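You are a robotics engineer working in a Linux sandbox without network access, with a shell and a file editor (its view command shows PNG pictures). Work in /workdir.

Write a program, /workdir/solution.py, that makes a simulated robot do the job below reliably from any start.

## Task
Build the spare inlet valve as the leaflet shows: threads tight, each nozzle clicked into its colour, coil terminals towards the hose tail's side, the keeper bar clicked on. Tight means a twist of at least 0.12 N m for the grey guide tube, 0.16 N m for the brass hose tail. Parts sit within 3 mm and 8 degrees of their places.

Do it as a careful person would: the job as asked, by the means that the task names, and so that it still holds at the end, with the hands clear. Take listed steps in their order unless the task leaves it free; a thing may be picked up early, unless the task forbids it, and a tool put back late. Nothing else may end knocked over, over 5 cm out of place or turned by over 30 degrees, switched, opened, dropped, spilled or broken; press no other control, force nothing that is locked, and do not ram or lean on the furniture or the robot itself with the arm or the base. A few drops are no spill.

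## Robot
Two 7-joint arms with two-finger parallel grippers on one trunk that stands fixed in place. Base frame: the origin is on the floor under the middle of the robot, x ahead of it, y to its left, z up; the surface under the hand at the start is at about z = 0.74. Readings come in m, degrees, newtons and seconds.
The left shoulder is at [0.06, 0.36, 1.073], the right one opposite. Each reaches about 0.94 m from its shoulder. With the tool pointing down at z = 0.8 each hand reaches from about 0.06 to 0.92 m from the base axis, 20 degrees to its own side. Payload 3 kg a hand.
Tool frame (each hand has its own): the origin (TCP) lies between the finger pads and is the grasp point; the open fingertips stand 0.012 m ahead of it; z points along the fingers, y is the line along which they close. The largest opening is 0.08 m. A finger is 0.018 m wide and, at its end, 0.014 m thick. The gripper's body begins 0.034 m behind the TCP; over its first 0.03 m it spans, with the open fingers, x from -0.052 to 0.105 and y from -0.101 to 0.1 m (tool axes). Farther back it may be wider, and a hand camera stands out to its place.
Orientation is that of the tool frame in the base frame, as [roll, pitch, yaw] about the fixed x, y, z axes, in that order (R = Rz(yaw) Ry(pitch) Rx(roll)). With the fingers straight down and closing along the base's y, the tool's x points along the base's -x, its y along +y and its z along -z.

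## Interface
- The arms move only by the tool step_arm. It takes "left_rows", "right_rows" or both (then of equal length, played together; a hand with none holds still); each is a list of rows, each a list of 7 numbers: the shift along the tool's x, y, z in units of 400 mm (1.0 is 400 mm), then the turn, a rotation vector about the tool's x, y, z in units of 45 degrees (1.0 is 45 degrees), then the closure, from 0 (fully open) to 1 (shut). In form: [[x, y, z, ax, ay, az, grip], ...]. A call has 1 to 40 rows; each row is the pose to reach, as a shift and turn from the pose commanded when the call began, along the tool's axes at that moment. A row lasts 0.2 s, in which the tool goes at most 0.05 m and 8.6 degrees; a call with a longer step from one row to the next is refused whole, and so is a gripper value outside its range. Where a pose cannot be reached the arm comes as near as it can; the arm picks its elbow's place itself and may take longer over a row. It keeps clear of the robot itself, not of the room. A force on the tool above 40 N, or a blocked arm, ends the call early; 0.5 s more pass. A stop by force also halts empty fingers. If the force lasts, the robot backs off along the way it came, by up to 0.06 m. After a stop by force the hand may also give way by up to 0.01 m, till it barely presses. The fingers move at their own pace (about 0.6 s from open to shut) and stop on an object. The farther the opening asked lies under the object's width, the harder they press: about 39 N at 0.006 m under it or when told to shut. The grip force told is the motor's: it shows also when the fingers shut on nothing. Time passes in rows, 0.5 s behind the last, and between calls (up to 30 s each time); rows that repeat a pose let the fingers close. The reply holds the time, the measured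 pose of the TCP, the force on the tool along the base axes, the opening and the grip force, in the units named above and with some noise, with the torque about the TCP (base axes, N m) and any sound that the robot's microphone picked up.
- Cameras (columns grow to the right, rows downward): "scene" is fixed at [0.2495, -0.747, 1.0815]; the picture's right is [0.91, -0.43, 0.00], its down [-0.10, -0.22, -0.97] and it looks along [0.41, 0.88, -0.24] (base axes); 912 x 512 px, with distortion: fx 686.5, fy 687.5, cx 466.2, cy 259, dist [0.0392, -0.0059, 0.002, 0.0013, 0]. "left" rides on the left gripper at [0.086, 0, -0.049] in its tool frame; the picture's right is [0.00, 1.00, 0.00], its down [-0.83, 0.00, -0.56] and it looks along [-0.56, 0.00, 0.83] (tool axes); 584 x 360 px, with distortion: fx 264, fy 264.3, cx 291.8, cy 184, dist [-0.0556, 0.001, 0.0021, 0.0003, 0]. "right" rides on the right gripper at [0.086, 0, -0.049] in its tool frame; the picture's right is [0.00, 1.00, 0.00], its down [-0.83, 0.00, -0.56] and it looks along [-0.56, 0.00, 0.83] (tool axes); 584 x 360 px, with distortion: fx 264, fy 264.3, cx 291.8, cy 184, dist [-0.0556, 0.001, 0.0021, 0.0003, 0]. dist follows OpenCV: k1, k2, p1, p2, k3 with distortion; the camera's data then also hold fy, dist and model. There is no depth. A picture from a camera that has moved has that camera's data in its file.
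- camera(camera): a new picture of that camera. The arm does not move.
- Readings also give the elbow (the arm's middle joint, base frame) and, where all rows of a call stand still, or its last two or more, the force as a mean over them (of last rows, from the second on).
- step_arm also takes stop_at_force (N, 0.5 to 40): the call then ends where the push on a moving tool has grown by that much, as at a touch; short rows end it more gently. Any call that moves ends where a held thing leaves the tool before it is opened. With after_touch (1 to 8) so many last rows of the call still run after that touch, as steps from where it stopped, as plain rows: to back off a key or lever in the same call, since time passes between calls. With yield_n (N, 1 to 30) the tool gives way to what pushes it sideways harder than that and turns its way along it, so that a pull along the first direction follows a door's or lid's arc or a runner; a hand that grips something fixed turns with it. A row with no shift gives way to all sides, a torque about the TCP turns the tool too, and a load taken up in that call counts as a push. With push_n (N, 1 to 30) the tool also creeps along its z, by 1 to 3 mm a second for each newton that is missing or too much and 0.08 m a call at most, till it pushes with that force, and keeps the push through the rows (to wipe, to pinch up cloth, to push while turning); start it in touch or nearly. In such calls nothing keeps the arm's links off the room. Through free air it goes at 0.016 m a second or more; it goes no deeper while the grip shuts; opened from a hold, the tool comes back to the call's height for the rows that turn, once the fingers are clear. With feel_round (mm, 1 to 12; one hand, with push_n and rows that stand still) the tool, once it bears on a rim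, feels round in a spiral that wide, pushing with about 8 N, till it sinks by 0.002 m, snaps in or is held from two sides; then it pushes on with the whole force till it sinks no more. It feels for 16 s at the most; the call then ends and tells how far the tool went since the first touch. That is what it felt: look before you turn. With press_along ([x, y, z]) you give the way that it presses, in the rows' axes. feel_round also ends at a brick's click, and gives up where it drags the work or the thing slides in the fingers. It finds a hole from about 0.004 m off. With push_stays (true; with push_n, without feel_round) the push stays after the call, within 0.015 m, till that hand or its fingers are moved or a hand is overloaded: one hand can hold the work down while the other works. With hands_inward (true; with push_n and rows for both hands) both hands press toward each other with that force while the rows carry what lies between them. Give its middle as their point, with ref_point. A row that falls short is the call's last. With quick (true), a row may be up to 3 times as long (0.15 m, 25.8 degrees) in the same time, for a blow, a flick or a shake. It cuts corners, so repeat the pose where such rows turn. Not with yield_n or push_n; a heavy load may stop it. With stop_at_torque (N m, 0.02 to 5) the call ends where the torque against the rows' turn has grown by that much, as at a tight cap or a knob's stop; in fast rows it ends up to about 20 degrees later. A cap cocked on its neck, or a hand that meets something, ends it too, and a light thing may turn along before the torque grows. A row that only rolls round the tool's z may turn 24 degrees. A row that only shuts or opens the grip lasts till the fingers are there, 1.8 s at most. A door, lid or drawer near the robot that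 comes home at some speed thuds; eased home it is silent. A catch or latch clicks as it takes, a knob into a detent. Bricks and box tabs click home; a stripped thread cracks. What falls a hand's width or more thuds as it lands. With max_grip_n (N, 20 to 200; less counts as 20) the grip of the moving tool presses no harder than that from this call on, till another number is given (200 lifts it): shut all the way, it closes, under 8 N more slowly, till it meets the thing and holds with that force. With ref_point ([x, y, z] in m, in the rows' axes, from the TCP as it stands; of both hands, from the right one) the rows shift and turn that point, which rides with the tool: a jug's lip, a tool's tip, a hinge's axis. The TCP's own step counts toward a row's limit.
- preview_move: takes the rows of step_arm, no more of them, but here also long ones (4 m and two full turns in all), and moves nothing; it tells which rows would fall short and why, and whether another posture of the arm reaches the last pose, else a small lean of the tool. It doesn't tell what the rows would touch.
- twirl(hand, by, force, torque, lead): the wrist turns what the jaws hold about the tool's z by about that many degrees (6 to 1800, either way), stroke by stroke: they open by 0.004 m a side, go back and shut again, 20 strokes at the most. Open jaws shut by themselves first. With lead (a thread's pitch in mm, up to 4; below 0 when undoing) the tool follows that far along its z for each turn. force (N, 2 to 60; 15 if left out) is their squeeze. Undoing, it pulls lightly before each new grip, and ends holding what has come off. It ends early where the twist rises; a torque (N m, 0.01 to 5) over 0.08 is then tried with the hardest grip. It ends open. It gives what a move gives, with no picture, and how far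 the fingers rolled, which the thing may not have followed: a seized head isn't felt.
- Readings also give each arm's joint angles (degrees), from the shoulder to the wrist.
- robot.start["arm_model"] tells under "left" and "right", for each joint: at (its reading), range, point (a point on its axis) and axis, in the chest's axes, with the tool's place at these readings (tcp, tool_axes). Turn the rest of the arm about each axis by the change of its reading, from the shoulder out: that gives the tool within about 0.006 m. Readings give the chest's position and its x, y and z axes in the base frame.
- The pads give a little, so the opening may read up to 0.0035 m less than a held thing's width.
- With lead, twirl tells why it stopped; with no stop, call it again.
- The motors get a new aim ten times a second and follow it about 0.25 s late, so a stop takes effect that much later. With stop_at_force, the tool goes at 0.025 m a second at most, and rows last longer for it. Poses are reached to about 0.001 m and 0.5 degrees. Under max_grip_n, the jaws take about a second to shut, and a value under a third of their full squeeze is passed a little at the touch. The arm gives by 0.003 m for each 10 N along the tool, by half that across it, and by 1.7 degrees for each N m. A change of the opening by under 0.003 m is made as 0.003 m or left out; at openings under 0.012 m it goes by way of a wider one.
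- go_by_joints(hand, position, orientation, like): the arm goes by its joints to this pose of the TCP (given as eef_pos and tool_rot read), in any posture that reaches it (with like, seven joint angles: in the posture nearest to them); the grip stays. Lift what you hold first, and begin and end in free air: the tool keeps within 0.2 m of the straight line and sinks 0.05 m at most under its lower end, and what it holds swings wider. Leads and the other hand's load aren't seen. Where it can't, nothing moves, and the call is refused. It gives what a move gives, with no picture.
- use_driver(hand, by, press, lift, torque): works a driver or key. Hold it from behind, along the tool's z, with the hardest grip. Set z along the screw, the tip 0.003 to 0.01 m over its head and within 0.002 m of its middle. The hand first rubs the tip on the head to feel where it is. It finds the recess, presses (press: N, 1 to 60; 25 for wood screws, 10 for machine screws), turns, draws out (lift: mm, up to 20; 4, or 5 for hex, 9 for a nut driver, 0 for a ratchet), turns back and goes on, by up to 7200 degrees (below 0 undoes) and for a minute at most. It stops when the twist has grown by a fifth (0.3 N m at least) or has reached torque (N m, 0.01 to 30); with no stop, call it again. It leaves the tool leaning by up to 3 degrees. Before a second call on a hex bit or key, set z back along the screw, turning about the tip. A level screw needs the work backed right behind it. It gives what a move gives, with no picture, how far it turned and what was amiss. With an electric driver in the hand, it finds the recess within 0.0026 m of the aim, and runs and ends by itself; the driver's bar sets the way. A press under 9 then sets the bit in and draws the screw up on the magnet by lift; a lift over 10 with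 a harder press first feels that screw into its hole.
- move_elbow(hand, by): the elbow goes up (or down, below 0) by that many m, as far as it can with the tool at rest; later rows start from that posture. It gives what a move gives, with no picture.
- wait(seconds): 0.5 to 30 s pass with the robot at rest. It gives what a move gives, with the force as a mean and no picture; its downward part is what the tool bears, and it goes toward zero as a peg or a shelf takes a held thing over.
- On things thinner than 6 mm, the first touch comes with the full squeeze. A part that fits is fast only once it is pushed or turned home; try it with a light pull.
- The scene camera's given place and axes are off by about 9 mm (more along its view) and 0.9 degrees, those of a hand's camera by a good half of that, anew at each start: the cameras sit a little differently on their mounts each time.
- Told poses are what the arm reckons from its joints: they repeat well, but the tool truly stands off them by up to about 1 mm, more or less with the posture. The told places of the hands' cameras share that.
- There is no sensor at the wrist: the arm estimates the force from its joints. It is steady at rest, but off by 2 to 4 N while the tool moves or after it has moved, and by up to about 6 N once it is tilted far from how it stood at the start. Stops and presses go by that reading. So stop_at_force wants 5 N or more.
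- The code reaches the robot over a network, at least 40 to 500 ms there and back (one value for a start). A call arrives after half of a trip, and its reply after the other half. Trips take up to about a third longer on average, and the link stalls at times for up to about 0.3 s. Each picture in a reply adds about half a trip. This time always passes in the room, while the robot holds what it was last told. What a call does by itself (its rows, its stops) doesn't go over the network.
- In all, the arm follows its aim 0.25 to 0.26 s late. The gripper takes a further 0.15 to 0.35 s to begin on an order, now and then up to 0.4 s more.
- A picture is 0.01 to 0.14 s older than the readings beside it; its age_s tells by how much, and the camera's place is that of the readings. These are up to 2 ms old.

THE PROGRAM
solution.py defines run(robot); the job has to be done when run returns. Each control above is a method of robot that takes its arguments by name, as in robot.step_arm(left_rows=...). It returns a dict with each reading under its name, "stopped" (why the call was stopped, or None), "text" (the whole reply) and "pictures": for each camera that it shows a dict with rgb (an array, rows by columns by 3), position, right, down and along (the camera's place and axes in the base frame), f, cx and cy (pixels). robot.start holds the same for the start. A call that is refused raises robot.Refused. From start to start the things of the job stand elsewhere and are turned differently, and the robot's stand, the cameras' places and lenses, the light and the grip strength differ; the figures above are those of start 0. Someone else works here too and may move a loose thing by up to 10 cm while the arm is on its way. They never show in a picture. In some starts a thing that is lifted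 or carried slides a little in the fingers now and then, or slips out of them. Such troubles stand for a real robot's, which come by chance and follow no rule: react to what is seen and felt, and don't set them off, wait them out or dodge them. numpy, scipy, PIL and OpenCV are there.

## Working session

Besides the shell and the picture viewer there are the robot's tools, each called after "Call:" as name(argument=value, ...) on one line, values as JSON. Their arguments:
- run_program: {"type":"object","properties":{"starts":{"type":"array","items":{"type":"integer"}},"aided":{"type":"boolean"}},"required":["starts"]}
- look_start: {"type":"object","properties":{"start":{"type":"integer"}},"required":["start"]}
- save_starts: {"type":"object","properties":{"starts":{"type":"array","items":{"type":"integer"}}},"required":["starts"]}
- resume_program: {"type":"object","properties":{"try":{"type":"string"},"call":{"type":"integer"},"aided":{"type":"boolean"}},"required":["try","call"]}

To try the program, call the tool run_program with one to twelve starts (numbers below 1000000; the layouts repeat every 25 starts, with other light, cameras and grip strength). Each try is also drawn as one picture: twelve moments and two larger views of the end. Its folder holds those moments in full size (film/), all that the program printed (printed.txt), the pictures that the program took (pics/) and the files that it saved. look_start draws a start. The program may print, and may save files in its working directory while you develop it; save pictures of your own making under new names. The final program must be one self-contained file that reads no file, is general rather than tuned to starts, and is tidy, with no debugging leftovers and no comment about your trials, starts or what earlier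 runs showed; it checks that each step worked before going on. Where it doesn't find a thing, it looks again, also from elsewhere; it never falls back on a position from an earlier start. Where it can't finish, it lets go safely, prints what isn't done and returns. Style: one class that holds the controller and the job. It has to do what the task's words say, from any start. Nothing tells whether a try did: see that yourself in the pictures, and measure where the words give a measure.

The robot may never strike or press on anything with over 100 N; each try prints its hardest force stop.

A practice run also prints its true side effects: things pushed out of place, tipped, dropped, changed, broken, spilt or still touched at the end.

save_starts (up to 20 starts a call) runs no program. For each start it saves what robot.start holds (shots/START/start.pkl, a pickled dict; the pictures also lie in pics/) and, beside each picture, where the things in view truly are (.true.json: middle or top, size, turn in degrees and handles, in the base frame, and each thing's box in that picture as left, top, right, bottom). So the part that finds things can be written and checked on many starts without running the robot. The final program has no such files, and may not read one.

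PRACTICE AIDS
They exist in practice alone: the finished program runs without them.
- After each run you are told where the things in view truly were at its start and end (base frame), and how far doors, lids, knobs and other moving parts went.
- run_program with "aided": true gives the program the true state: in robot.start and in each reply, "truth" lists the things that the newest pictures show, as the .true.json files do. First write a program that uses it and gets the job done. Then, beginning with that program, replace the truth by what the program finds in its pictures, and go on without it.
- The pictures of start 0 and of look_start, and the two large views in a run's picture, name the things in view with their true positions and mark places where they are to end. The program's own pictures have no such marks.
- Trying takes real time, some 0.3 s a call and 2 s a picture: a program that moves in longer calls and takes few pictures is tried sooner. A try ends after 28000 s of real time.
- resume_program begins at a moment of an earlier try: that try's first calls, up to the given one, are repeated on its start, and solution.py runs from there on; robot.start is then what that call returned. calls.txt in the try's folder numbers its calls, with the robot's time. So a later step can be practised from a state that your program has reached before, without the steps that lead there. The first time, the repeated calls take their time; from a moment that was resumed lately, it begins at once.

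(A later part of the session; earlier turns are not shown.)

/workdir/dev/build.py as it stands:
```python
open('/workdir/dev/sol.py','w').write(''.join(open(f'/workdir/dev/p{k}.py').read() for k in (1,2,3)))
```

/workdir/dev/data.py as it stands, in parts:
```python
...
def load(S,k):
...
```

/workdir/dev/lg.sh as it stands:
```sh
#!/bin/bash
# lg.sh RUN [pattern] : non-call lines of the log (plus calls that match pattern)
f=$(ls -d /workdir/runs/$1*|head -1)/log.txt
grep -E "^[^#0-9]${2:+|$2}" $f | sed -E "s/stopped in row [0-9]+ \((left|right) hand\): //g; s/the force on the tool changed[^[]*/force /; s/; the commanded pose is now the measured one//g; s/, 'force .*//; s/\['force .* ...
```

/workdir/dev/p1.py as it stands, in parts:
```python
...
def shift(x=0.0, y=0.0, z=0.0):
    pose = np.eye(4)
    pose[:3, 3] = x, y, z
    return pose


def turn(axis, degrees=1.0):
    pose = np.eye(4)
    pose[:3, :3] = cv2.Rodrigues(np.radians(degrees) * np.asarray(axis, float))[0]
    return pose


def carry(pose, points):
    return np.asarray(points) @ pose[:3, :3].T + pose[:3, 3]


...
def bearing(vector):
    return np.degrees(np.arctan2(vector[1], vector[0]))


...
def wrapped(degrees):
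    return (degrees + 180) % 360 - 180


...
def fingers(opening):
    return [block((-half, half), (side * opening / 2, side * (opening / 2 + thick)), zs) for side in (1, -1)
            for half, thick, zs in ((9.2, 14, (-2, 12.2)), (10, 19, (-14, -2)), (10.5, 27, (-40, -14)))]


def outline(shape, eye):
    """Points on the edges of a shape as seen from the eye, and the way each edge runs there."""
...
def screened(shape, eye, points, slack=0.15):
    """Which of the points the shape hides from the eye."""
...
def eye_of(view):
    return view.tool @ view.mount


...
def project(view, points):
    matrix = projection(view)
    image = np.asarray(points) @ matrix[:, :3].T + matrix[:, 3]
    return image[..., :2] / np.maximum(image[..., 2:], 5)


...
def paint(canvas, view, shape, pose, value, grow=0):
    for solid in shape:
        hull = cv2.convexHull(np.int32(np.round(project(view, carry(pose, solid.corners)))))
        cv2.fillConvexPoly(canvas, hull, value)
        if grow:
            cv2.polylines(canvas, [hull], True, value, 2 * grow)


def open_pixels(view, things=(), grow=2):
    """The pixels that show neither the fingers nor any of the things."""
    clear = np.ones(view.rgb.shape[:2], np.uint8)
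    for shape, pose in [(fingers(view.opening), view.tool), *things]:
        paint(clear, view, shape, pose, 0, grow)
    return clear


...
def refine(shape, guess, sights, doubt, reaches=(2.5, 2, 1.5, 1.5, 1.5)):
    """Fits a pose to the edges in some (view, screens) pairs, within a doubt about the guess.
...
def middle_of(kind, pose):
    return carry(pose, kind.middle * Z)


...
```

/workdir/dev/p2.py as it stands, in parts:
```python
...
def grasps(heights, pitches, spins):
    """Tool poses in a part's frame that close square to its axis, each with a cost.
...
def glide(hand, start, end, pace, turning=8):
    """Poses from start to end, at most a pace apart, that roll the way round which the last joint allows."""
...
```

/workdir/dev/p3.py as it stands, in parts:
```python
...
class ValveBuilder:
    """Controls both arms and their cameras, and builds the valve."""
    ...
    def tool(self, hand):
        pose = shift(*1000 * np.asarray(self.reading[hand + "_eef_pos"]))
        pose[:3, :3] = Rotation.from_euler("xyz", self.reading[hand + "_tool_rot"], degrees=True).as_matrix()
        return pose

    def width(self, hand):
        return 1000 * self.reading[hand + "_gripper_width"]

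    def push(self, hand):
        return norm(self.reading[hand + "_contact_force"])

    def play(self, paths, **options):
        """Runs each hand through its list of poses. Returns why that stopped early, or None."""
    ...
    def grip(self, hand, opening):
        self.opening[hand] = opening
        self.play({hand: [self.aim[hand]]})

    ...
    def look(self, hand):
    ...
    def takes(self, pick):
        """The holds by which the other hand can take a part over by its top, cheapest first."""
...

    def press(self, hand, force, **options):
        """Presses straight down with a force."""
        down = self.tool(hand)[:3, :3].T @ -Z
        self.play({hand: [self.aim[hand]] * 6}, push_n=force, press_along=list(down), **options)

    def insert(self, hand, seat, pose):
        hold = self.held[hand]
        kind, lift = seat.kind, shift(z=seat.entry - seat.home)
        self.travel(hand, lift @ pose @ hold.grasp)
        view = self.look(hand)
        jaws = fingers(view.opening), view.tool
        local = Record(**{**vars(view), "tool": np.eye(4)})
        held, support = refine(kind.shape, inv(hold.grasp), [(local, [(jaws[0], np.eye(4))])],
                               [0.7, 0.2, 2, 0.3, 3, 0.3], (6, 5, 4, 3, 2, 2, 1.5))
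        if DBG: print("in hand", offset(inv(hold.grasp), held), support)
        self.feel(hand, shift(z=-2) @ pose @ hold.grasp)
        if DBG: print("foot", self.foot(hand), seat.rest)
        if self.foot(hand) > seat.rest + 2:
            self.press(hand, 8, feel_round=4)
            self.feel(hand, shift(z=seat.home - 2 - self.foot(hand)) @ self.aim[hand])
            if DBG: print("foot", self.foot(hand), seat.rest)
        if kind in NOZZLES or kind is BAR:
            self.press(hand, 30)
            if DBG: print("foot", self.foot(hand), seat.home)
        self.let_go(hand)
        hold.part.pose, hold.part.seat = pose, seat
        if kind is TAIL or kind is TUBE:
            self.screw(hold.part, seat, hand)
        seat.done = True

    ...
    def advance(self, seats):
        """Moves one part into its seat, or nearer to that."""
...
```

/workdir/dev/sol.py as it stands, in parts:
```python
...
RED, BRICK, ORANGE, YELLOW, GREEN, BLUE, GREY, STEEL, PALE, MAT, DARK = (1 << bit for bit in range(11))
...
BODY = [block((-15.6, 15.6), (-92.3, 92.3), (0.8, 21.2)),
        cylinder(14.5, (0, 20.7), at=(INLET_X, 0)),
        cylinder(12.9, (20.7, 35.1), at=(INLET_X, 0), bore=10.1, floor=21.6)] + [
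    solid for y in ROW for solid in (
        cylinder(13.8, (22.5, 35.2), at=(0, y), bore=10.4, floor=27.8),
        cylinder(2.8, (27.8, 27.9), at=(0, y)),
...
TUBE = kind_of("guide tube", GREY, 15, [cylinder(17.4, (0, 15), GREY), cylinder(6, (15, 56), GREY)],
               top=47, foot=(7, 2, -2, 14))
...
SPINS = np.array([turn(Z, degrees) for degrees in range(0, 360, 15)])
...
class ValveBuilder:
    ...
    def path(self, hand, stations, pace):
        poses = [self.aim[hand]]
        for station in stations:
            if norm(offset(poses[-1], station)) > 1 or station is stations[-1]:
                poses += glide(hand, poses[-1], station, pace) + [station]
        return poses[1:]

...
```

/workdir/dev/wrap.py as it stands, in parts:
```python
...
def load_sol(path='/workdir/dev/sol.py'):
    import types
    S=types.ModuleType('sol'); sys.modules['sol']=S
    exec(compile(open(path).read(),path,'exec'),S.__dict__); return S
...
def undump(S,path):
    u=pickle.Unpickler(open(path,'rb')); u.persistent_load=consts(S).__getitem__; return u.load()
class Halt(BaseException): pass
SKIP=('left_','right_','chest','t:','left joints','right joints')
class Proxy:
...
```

View /workdir/tmp/a.png

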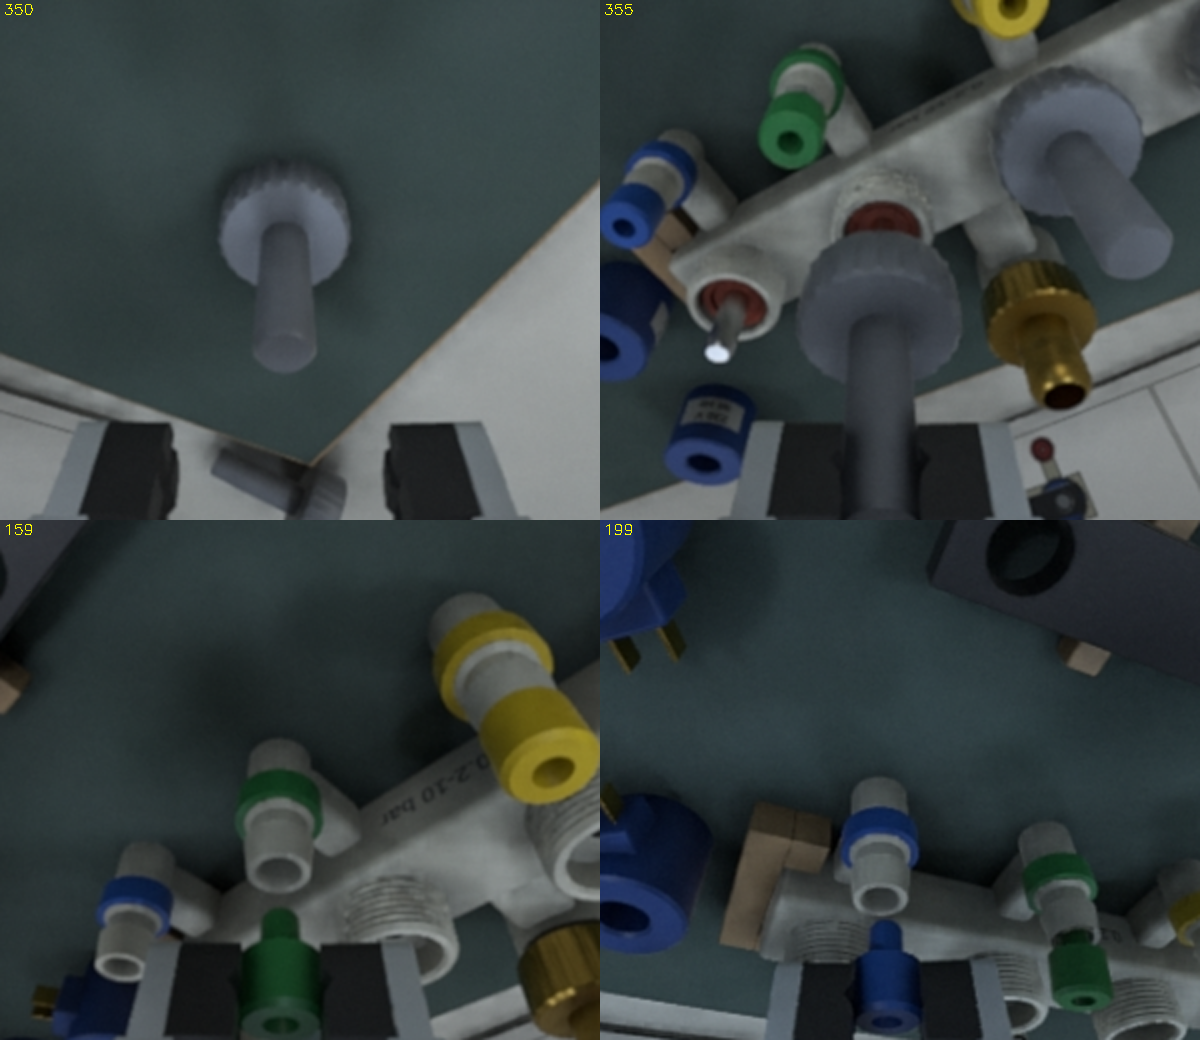

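```bash
cd /workdir
python3 - <<'EOF'
s=open('dev/p3.py').read()
s=s.replace('''    def press(self, hand, force, **options):
        """Presses straight down with a force."""
        down = self.tool(hand)[:3, :3].T @ -Z
        self.play({hand: [self.aim[hand]] * 6}, push_n=force, press_along=list(down), **options)
''','''    def feel_round(self, hand):
        down = self.tool(hand)[:3, :3].T @ -Z
        self.play({hand: [self.aim[hand]] * 3}, push_n=8, feel_round=4, press_along=list(down))

    def click(self, hand):
        """Presses down harder and harder, holding the line, till a catch takes. Returns whether one did."""
        spot, clicked = self.tool(hand)[:3, 3], False
        for _ in range(16):
            back = spot - self.tool(hand)[:3, 3]
            stopped = self.play({hand: [shift(*0.7 * back[:2], -1.5) @ self.aim[hand]]})
            clicked = "snap" in self.reading["text"] or "click" in self.reading["text"]
            if clicked or stopped or self.push(hand) > 31:
                break
        self.play({hand: glide(hand, self.aim[hand], self.tool(hand), 4)})
        return clicked
''').replace("self.press(hand, 8, feel_round=4)","self.feel_round(hand)").replace("self.press(hand, 30)","self.click(hand)")
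open('dev/p3.py','w').write(s)
w=open('dev/wrap.py').read()
w=w.replace("SKIP=('left_',","SKIP=('stops so far','stopped in','left_',")
open('dev/wrap.py','w').write(w)
EOF
cat > dev/pr1.py <<'EOF'
h='left'; R=b.robot
def tz(s=1.0):
    b.reading=R.wait(seconds=s); return b.reading[h+'_torque'][2]
print('rest .5',[tz(.5) for _ in range(6)]); print('rest 3',[tz(3) for _ in range(4)])
def roll(d,n): a=b.aim[h]; b.play({h:[a@S.turn(S.Z,d*(k+1)/n) for k in range(n)]})
def meas(n):
    out=[]
    for _ in range(n):
        b.grip(h,0); roll(8,3); r0=b.reading[h+'_torque'][2]; a=tz(); b.grip(h,24.5); c=tz(); out.append((r0,a,c,round(a-c,2)))
    roll(-8*n,n); return out
print('tight',meas(6))
def tw(**k):
    b.reading=R.twirl(hand=h,**k); b.aim[h]=b.tool(h); b.opening[h]=b.width(h)
b.grip(h,0); roll(-100,13); b.grip(h,24.5); roll(100,13)
print('loose',meas(4))
tw(by=200,torque=0.16,lead=1.5,force=30)
tw(by=200,torque=0.16,lead=1.5,force=30)
tw(by=100,torque=0.3,lead=1.5,force=60)
for _ in range(2): b.advance([s for s in b.steps[2] if not s.done])
b.advance([b.steps[2][2]])
EOF
echo '{"state":"/workdir/runs/012_start0/rec/state86.pkl","probe":"/workdir/dev/pr1.py"}' > dev/cfg.json; sed -n 84,90p runs/012_start0/calls.txt | cut -c1-100
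```

```text
84 185.5 s step_arm
85 187.7 s step_arm
86 188.4 s step_arm
87 193.9 s step_arm
88 198.5 s step_arm
89 198.6 s camera
90 202.2 s step_arm
```

Call:
resume_program(try="012_start0", call=86)

```text
start 0: the program ran to its end; ended at 516 s after 174 calls; force stops 0; side effects: none; picture: runs/013_start0/film.png
truly, at the start (base frame, m): diaphragm plunger middle [0.752, 0.242, 0.764], turned -166.0 degrees; blue solenoid coil middle [0.616, -0.089, 0.766], turned -57.0 degrees; diaphragm plunger middle [0.549, -0.042, 0.764], turned -128.0 degrees; blue solenoid coil middle [0.718, -0.173, 0.766], turned -147.0 degrees; diaphragm plunger middle [0.546, 0.156, 0.764], turned 65.0 degrees; blue solenoid coil middle [0.697, -0.078, 0.766], turned 119.0 degrees; diaphragm plunger middle [0.686, 0.223, 0.764], turned -28.0 degrees; blue solenoid coil middle [0.626, -0.166, 0.766], turned -147.0 degrees; orange inlet strainer middle [0.551, 0.108, 0.765], turned 102.0 degrees; grey guide tube middle [0.588, 0.295, 0.779], turned -90.0 degrees; red flow nozzle middle [0.518, -0.157, 0.747], turned 83.0 degrees; grey guide tube middle [0.648, 0.295, 0.779], turned -90.0 degrees; yellow flow nozzle middle [0.758, -0.276, 0.747], turned -159.0 degrees; grey guide tube middle [0.708, 0.295, 0.779], turned -90.0 degrees; green flow nozzle middle [0.827, -0.212, 0.747], turned -19.0 degrees; grey guide tube middle [0.831, 0.36, 0.753], turned 0.0 degrees
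truly, at the end (base frame, m): diaphragm plunger middle [0.752, 0.242, 0.764], turned -166.0 degrees; blue solenoid coil middle [0.616, -0.089, 0.766], turned -57.0 degrees; diaphragm plunger middle [0.549, -0.042, 0.764], turned -128.0 degrees; blue solenoid coil middle [0.718, -0.173, 0.766], turned -147.0 degrees; diaphragm plunger middle [0.546, 0.156, 0.764], turned 65.0 degrees; blue solenoid coil middle [0.697, -0.078, 0.766], turned 119.0 degrees; diaphragm plunger middle [0.686, 0.223, 0.764], turned -28.0 degrees; blue solenoid coil middle [0.626, -0.166, 0.766], turned -147.0 degrees; grey guide tube middle [0.588, 0.295, 0.779], turned -90.0 degrees; red flow nozzle middle [0.668, 0.138, 0.787], turned 148.0 degrees; grey guide tube middle [0.648, 0.295, 0.779], turned -90.0 degrees; yellow flow nozzle middle [0.668, 0.086, 0.786], turned -16.0 degrees; grey guide tube middle [0.708, 0.295, 0.779], turned -90.0 degrees; green flow nozzle middle [0.668, 0.034, 0.786], turned -15.0 degrees; blue flow nozzle middle [0.605, -0.225, 0.758], turned 85.0 degrees; brass hose tail middle [0.76, 0.06, 0.794], turned -120.0 degrees
end call 260 t 515.5 real 587
```

```bash
cd /workdir; W=420 dev/lg.sh 013 "by'" | head -12; grep -E "insert>click" runs/013_start0/log.txt | cut -c1-110 | head -40
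```

```text
rest .5 [0.14, 0.14, 0.14, 0.13, 0.12, 0.12]
rest 3 [0.12, 0.13, 0.12, 0.11]
tight [(0.08, 0.04, 0.05, -0.01), (0.02, -0.02, 0.09, -0.11), (0.25, 0.23, 0.0, 0.23), (0.26, 0.2, -0.04, 0.24), (0.23, 0.2, 0.02, 0.18), (0.17, 0.14, 0.05, 0.09)]
loose [(-0.03, -0.05, -0.04, -0.01), (-0.05, -0.06, -0.08, 0.02), (0.17, 0.17, 0.17, 0.0), (0.13, 0.13, 0.11, 0.02)]
#153 t304  L[0] 760.3,60.0,810.0 F1,1,0 Tz0.00 w26.4/0 {'by': 200, 'torque': 0.16, 'lead': 1.5, 'force': 30} STOP the twist at the wrist rose to the torque asked for ['fingers rolled: 42.0', 'strokes: 2', 'stopped: the twist at the wrist rose to the torque asked for']
#154 t316  L[0] 760.5,60.1,810.1 F2,-1,1 Tz0.13 w25.5/0 {'by': 200, 'torque': 0.16, 'lead': 1.5, 'force': 30} STOP the twist at the wrist rose to the torque asked for ['fingers rolled: 1.0', 'strokes: 2', 'stopped: the twist at the wrist rose to the torque asked for']
#155 t329  L[0] 760.4,59.8,810.1 F1,-0,-0 Tz0.03 w25.5/0 {'by': 100, 'torque': 0.3, 'lead': 1.5, 'force': 60} STOP the twist at the wrist rose to the torque asked for ['fingers rolled: 2.0', 'strokes: 2', 'stopped: the twist at the wrist rose to the torque asked for']
=== advance red nozzle state155 real 287 cpu 1
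route yellow nozzle [ 749.05 -279.61  747.93] 92.58 1.15 right  handover seat
handover [768.29  -0.07 808.15] [ 0.23 -0.86  0.09 -1.05  0.9  -0.  ] 0.59
in hand [-0.88  0.09 -0.4  -0.   -1.21 -0.  ] 0.44
foot 30.33 30.5
#180 t382 insert>click L[1] 668.3,85.4,803.6 F1,0,2 Tz0.09 w12.8/39
#181 t383 insert>click L[1] 668.3,85.4,803.6 F-0,1,6 Tz0.09 w12.8/38
#182 t384 insert>click L[1] 668.3,85.4,803.1 F-1,1,8 Tz0.09 w12.8/39
#183 t385 insert>click L[1] 668.3,85.4,802.5 F1,1,9 Tz0.06 w12.8/38
#184 t385 insert>click L[1] 668.2,85.5,801.9 F-0,1,11 Tz0.15 w12.8/39
#185 t386 insert>click L[1] 668.3,85.5,801.4 F-3,3,13 Tz0.15 w12.8/39
#186 t387 insert>click L[1] 668.3,85.5,801.2 F-2,2,15 Tz0.15 w12.8/39
#187 t388 insert>click L[1] 668.1,85.5,798.5 F-3,3,13 Tz0.09 w12.8/38 ['heard: snap']
#188 t389 insert>click L[2] 668.0,85.5,797.9 F4,-1,-0 Tz0.13 w12.8/39
#214 t446 insert>click L[1] 668.7,138.1,805.0 F-0,-0,1 Tz0.17 w12.5/39
#215 t447 insert>click L[1] 668.7,138.1,805.0 F-2,0,6 Tz0.17 w12.5/39
#216 t448 insert>click L[1] 668.7,138.0,804.1 F-2,1,6 Tz0.16 w12.5/39
#217 t449 insert>click L[1] 668.7,138.0,803.6 F-3,1,8 Tz0.15 w12.5/39
#218 t449 insert>click L[1] 668.6,138.1,803.1 F-4,1,10 Tz0.17 w12.5/39
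#219 t450 insert>click L[1] 668.9,138.0,802.6 F-4,1,12 Tz0.21 w12.5/39
#220 t451 insert>click L[1] 669.1,137.7,802.3 F-3,1,14 Tz0.21 w12.5/39
#221 t452 insert>click L[1] 669.0,138.1,799.1 F-2,0,11 Tz0.18 w12.5/39 ['heard: snap']
#222 t452 insert>click L[1] 669.0,138.1,799.0 F-2,0,6 Tz0.17 w12.5/39
#249 t506 insert>click L[1] 668.3,34.0,805.0 F1,2,2 Tz0.14 w12.8/39
#250 t506 insert>click L[1] 668.3,34.0,805.0 F-0,2,5 Tz0.13 w12.8/39
#251 t507 insert>click L[1] 668.4,34.0,804.8 F-2,2,8 Tz0.11 w12.8/39
#252 t508 insert>click L[1] 668.6,33.7,803.9 F-2,3,10 Tz0.11 w12.8/40
#253 t509 insert>click L[1] 668.5,33.8,803.6 F-1,0,11 Tz0.12 w12.8/39
#254 t510 insert>click L[1] 668.5,33.8,803.4 F-2,1,12 Tz0.10 w12.8/39
#255 t510 insert>click L[1] 668.5,33.8,803.0 F-2,1,14 Tz0.09 w12.8/39
#256 t511 insert>click L[1] 668.1,33.9,802.8 F-0,0,16 Tz0.07 w12.8/39
#257 t512 insert>click L[1] 668.3,33.9,802.2 F-2,-0,19 Tz0.07 w12.8/39
#258 t512 insert>click L[1] 668.2,33.9,798.4 F-1,-0,16 Tz0.13 w12.8/39 ['heard: snap']
#259 t514 insert>click L[2] 668.1,33.9,798.3 F-1,2,7 Tz0.16 w12.8/39
```

```bash
cd /workdir
ls -l --time-style=full-iso runs/011_start0/rec/1.pkl runs/011_start0/rec/370.pkl runs/011_start2/rec/1.pkl runs/011_start2/rec/46.pkl runs/008_start{0,1,3,4,5,11}/v01.pkl runs/008_start{0,1,3,4,5,11}/v14.pkl | awk '{print $7,$9}'; python3 - <<'EOF'
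import os,re,collections,pickle
d='/workdir/runs/012_start0/'
who={int(m[1]):m[2] for m in re.finditer(r'^#(\d+) (?:t\d+ )?(\S*)',open(d+'log.txt').read(),re.M)}
T=collections.defaultdict(lambda:[0,0,0]); last=0
for n in range(2,500):
    r=pickle.load(open(d+f'rec/{n}.pkl','rb'))[2]; t=r.get('t',last)
    k=T[who[n][-24:]]; k[0]+=1; k[1]+=os.path.getmtime(d+f'rec/{n}.pkl')-os.path.getmtime(d+f'rec/{n-1}.pkl'); k[2]+=t-last; last=t
for k,v in sorted(T.items(),key=lambda kv:-kv[1][1])[:14]: print(k,v[0],round(v[1]),round(v[2]))
EOF
```

```text
08:01:16.573395625 runs/008_start0/v01.pkl
08:01:45.729961387 runs/008_start0/v14.pkl
08:01:39.403682504 runs/008_start1/v01.pkl
08:02:12.218569959 runs/008_start1/v14.pkl
08:02:03.395422811 runs/008_start11/v01.pkl
08:02:32.998327610 runs/008_start11/v14.pkl
08:01:40.921936914 runs/008_start3/v01.pkl
08:02:10.584679576 runs/008_start3/v14.pkl
08:01:16.451879792 runs/008_start4/v01.pkl
08:01:46.424502346 runs/008_start4/v14.pkl
08:01:37.643421869 runs/008_start5/v01.pkl
08:02:09.501221180 runs/008_start5/v14.pkl
09:24:02.828055883 runs/011_start0/rec/1.pkl
09:42:06.231642209 runs/011_start0/rec/370.pkl
09:24:02.903602615 runs/011_start2/rec/1.pkl
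09:25:49.854377764 runs/011_start2/rec/46.pkl
insert>screw 135 410 264
inspect>travel>follow 39 130 185
insert>travel>follow 18 124 97
insert>feel 20 121 66
insert>press 7 104 35
insert>screw>grip 45 91 65
park>travel>follow 15 70 72
hand_over>travel>follow 11 59 58
reach_for>move>follow 23 44 48
insert>let_go>grip 17 42 22
reach_for>close_on>grip 23 37 29
hand_over>move>follow 15 23 20
reach_for>feel 18 21 37
inspect>look 37 20 0
```

```bash
cd /workdir; cat > dev/rec.py <<'EOF'
import sys,glob,pickle,re,os,time
sys.path.insert(0,'/workdir/dev')
import build, wrap, numpy as np, cv2
S=wrap.load_sol()
def rdir(run): return glob.glob(f'/workdir/runs/{run}*' if '_' not in run else f'/workdir/runs/{run}')[0]
def rec(run,n): return pickle.load(open(f'{rdir(run)}/rec/{n}.pkl','rb'))[2]
def states(run): return sorted(int(re.search(r'state(\d+)',f)[1]) for f in glob.glob(rdir(run)+'/rec/state*'))
def builder(run,n):
    m=max([s for s in states(run) if s<=n] or states(run)[:1]); st=wrap.undump(S,f'{rdir(run)}/rec/state{m}.pkl')
    b=S.ValveBuilder.__new__(S.ValveBuilder); vars(b).update(st['vars']); return b
def view(run,n,b):
    r=rec(run,n); m=n
    while 't' not in rec(run,m): m-=1
    b.reading=rec(run,m); h=next(iter(r['pictures']))
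    b.robot=S.Record(camera=lambda camera:r); v=b.look(h); v.truth=r.get('truth'); return v
def calls(run,pat): return [int(m[1]) for m in re.finditer(r'^#(\d+) .*'+pat,open(rdir(run)+'/log.txt').read(),re.M)]
def draw(v,things,centre=None,half=70,zoom=3):
    im=np.clip(v.rgb*220/v.white.max(),0,255).astype(np.uint8)[...,::-1]; im=cv2.resize(im,None,fx=zoom,fy=zoom,interpolation=cv2.INTER_CUBIC)
    for k,(shape,pose) in enumerate(things):
        e=S.carry(S.inv(pose),S.eye_of(v)[:3,3]); p,_=S.outline(shape,e); p=p[~S.screened(shape,e,p)]
        for x,y in (S.project(v,S.carry(pose,p))+.5)*zoom-.5:
            if abs(x)+abs(y)<1e5: cv2.circle(im,(int(x),int(y)),1,[(0,0,255),(0,255,0),(0,255,255),(255,0,255)][k%4],-1)
    if centre is not None:
        c=S.project(v,centre)*zoom; im=cv2.getRectSubPix(im,(2*half*zoom,2*half*zoom),tuple(map(float,c)))
    return im
def sheet(ims,cols,name='a'):
    ims=list(ims)
    while len(ims)%cols: ims.append(ims[0]*0)
    cv2.imwrite(f'/workdir/tmp/{name}.png',np.vstack([np.hstack(ims[i:i+cols]) for i in range(0,len(ims),cols)]))
EOF
cat > dev/t_lab.py <<'EOF'
from rec import *
def label_height(view,pose):
    facing=S.bearing(S.carry(S.inv(pose),S.eye_of(view)[:3,3]))
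    ways=[S.turn(S.Z,d)[:3,0] for d in range(140,221,5) if abs(S.wrapped(d-facing))<55]
    if len(ways)<4: return None
    heights=np.arange(2,28.1,.25)
    pts=16.5*np.array(ways)[:,None]+heights[:,None]*S.Z
    red=cv2.remap(view.smooth,np.float32(S.project(view,S.carry(pose,pts))),None,cv2.INTER_LINEAR)[...,0]
    prof=np.percentile(red,75,axis=0); sl=np.gradient(prof)
    lo,hi=heights[sl.argmax()],heights[sl.argmin()]
    return lo,hi,(lo+hi)/2,round(S.wrapped(facing-180)),round(prof.max()/prof.min(),1)
run='012'
ims=[]
for n in calls(run,'inspect>look')[-8:]:
    b=builder(run,n); v=view(run,n,b)
    for p in b.parts:
        if p.kind is S.COIL and not p.seat and S.norm(S.eye_of(v)[:3,3]-p.pose[:3,3])<210:
            pose,su=S.refine(p.kind.shape,p.pose,[(v,[])],[1,1,.01,1e-3,1e-3,3])
            r=label_height(v,pose)
            if r: print(n,p.pose[:2,3],np.round(r,1),round(su,2)); ims.append(draw(v,[(p.kind.shape,pose)],S.middle_of(p.kind,pose),50))
b=builder(run,47)
for n in (47,108,159):
    v=view(run,n,b); m=np.zeros(v.bits.shape,np.uint8); S.paint(m,v,S.BODY[:1],b.body,1); m=cv2.erode(m&S.open_pixels(v),np.ones((5,5)))>0
    print('body bits',{k:round(np.mean(v.bits[m]&getattr(S,k)>0),2) for k in 'RED BRICK ORANGE YELLOW GREY STEEL PALE'.split()})
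for n in (259,307,355):
    b=builder(run,n); v=view(run,n,b); pose=v.tool@S.inv(S.grasps([47],[0],S.SPINS[:1])[0][0]); ims.append(draw(v,[(S.TUBE.shape,pose)],S.middle_of(S.TUBE,pose),50))
sheet(ims,4)
EOF
cd dev; python3 t_lab.py
```

```text
465 [702.97 -75.21] [ 8.2 20.8 14.5 29.   6.1] 0.5
465 [ 714.11 -167.82] [ 25.2  22.   23.6 -44.    2.1] 0.05
477 [610.04 -92.36] [  8.5  21.   14.8 -30.    6.6] 0.55
477 [ 621.95 -160.42] [ 8.5 21.2 14.9 20.   8.2] 0.55
486 [ 714.11 -167.82] [25.5 27.5 26.5 -1.   1. ] 0.0
488 [ 621.95 -160.42] [  8.8  21.   14.9 -29.    7.3] 0.57
488 [ 714.11 -167.82] [27.2 28.  27.6 16.   1.1] 0.04
498 [ 714.11 -167.82] [22.  26.2 24.1 72.   1. ] 0.02
body bits {'RED': np.float64(0.0), 'BRICK': np.float64(0.0), 'ORANGE': np.float64(0.0), 'YELLOW': np.float64(0.0), 'GREY': np.float64(0.01), 'STEEL': np.float64(0.12), 'PALE': np.float64(0.99)}
body bits {'RED': np.float64(0.0), 'BRICK': np.float64(0.0), 'ORANGE': np.float64(0.0), 'YELLOW': np.float64(0.06), 'GREY': np.float64(0.0), 'STEEL': np.float64(0.51), 'PALE': np.float64(0.85)}
body bits {'RED': np.float64(0.0), 'BRICK': np.float64(0.0), 'ORANGE': np.float64(0.0), 'YELLOW': np.float64(0.09), 'GREY': np.float64(0.0), 'STEEL': np.float64(0.4), 'PALE': np.float64(0.8)}
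```

View /workdir/tmp/a.png

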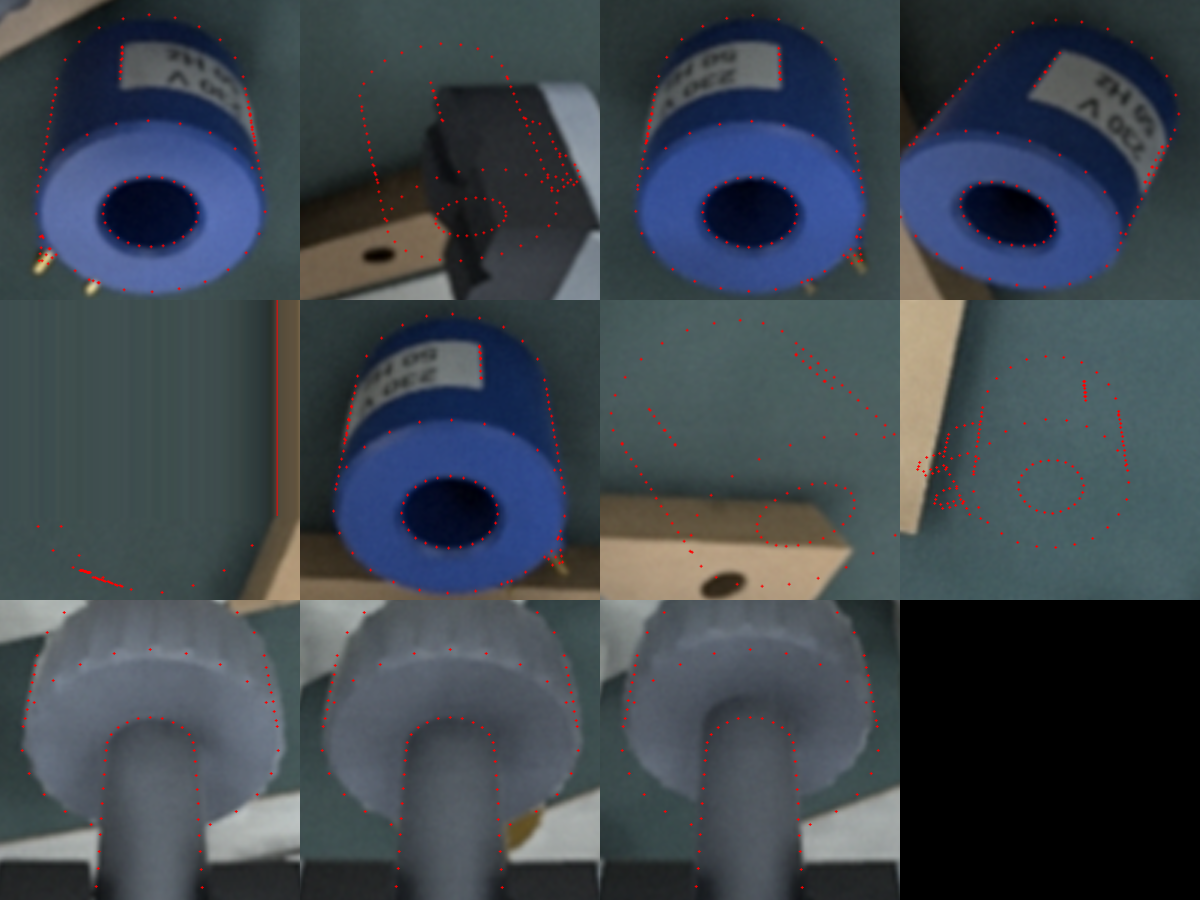

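```bash
cd /workdir
cat > dev/t_lab.py <<'EOF'
from rec import *
def unroll(view,pose):
    ways=np.array([S.turn(S.Z,d)[:3,0] for d in np.linspace(135,225,104)])
    pts=16.5*ways+np.linspace(21,8.5,50)[:,None,None]*S.Z
    red=cv2.remap(view.rgb,np.float32(S.project(view,S.carry(pose,pts))),None,cv2.INTER_CUBIC)[...,0]
    return red
run='012'; ims=[]; L=[]
for n in calls(run,'inspect>look')[-8:]:
    b=builder(run,n); v=view(run,n,b)
    for p in b.parts:
        if p.kind is S.COIL and not p.seat and S.norm(S.eye_of(v)[:3,3]-p.pose[:3,3])<210:
            pose,su=S.refine(p.kind.shape,p.pose,[(v,[])],[1,1,.01,1e-3,1e-3,3])
            if su>.4 and abs(S.bearing(-S.carry(S.inv(pose),S.eye_of(v)[:3,3])))<50:
                u=unroll(v,pose); L.append(u); ims.append(u/u.max()*255)
def text(sx,y1,y2,w1,w2,h):
    im=np.full((50,104),255.,np.float32)
    for t,y,w in (("230 V",y1,w1),("50 Hz",y2,w2)):
        g=np.zeros((80,260),np.uint8); cv2.putText(g,t,(5,60),cv2.FONT_HERSHEY_SIMPLEX,2,255,8); x0,y0,ww,hh=cv2.boundingRect(g)
        im[y:y+h,52-w//2:52-w//2+w]-=cv2.resize(g[y0:y0+hh,x0:x0+ww],(w,h),interpolation=cv2.INTER_AREA)
    return cv2.GaussianBlur(im,(0,0),1.2)
T=text(0,7,29,64,64,15); ims.append(T); ims.append(T[::-1,::-1])
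for u in L:
    print([cv2.matchTemplate(u/cv2.blur(u,(15,50)),np.ascontiguousarray(t[5:-5,12:-12]),cv2.TM_CCOEFF_NORMED).max().round(2) for t in (T,T[::-1,::-1])])
sheet([cv2.resize(np.uint8(np.clip(i,0,255)),None,fx=3,fy=3) for i in ims],3)
EOF
cd dev; python3 t_lab.py
```

```text
[np.float32(0.47), np.float32(0.41)]
[np.float32(0.44), np.float32(0.33)]
[np.float32(0.51), np.float32(0.4)]
[np.float32(0.43), np.float32(0.32)]
```

View /workdir/tmp/a.png

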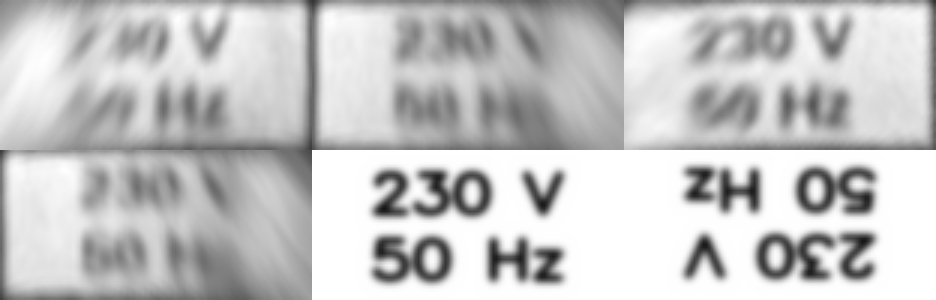

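```bash
cd /workdir; cat > dev/t_lab.py <<'EOF'
from rec import *
def template():
    ink=np.zeros((50,104),np.float32)
    for word,left,right,top in (("230",23,56,5),("V",62,77,5),("50",23,45,28),("Hz",51,76,28)):
        g=cv2.putText(np.zeros((80,200),np.uint8),word,(5,60),cv2.FONT_HERSHEY_SIMPLEX,2,255,7)
        x,y,w,h=cv2.boundingRect(g)
        ink[top:top+15,left:right]=cv2.resize(g[y:y+h,x:x+w],(right-left,15),interpolation=cv2.INTER_AREA)
    return -ink[3:-3,14:-18]
def band(im,s): return cv2.GaussianBlur(im,(0,0),s)-cv2.GaussianBlur(im,(0,0),6)
def unroll(view,pose):
    ways=np.array([S.turn(S.Z,d)[:3,0] for d in np.linspace(135,225,104)])
    pts=16.5*ways+np.linspace(22,7.5,58)[:,None,None]*S.Z
    return np.log(cv2.remap(view.rgb,np.float32(S.project(view,S.carry(pose,pts))),None,cv2.INTER_CUBIC).sum(2)+10)
run='012'; ims=[]; L=[]
for n in calls(run,'inspect>look')[-8:]:
    b=builder(run,n); v=view(run,n,b)
    for p in b.parts:
        if p.kind is S.COIL and not p.seat and S.norm(S.eye_of(v)[:3,3]-p.pose[:3,3])<210:
            pose,su=S.refine(p.kind.shape,p.pose,[(v,[])],[1,1,.01,1e-3,1e-3,3])
            if su>.4 and abs(S.bearing(-S.carry(S.inv(pose),S.eye_of(v)[:3,3])))<50: L.append(unroll(v,pose))
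for n in calls(run,'insert>look')[-3:]:
    b=builder(run,n); v=view(run,n,b); pose=S.shift(*v.tool[:3,3]-[0,0,30.2]); pose,su=S.refine(S.COIL.shape,pose,[(v,[(S.fingers(v.opening),v.tool)])],[1,1,2,1,1,3]); L.append(unroll(v,pose))
T=band(template(),1.8)
for u in L:
    u=np.maximum(u,np.percentile(u[8:-8,20:-20],2)); U=band(u,.5)
    print([cv2.matchTemplate(U,np.ascontiguousarray(t),cv2.TM_CCOEFF_NORMED).max().round(2).item() for t in (T,T[::-1,::-1])]); ims.append((u-u.min())/np.ptp(u)*255)
sheet([cv2.resize(np.uint8(np.clip(i,0,255)),None,fx=2.5,fy=2.5) for i in ims],4)
EOF
cd dev; python3 t_lab.py
```

```text
[0.7599999904632568, 0.3700000047683716]
[0.7400000095367432, 0.4099999964237213]
[0.8299999833106995, 0.4000000059604645]
[0.7300000190734863, 0.4099999964237213]
[0.8199999928474426, 0.36000001430511475]
[0.8299999833106995, 0.3799999952316284]
[0.8299999833106995, 0.38999998569488525]
```

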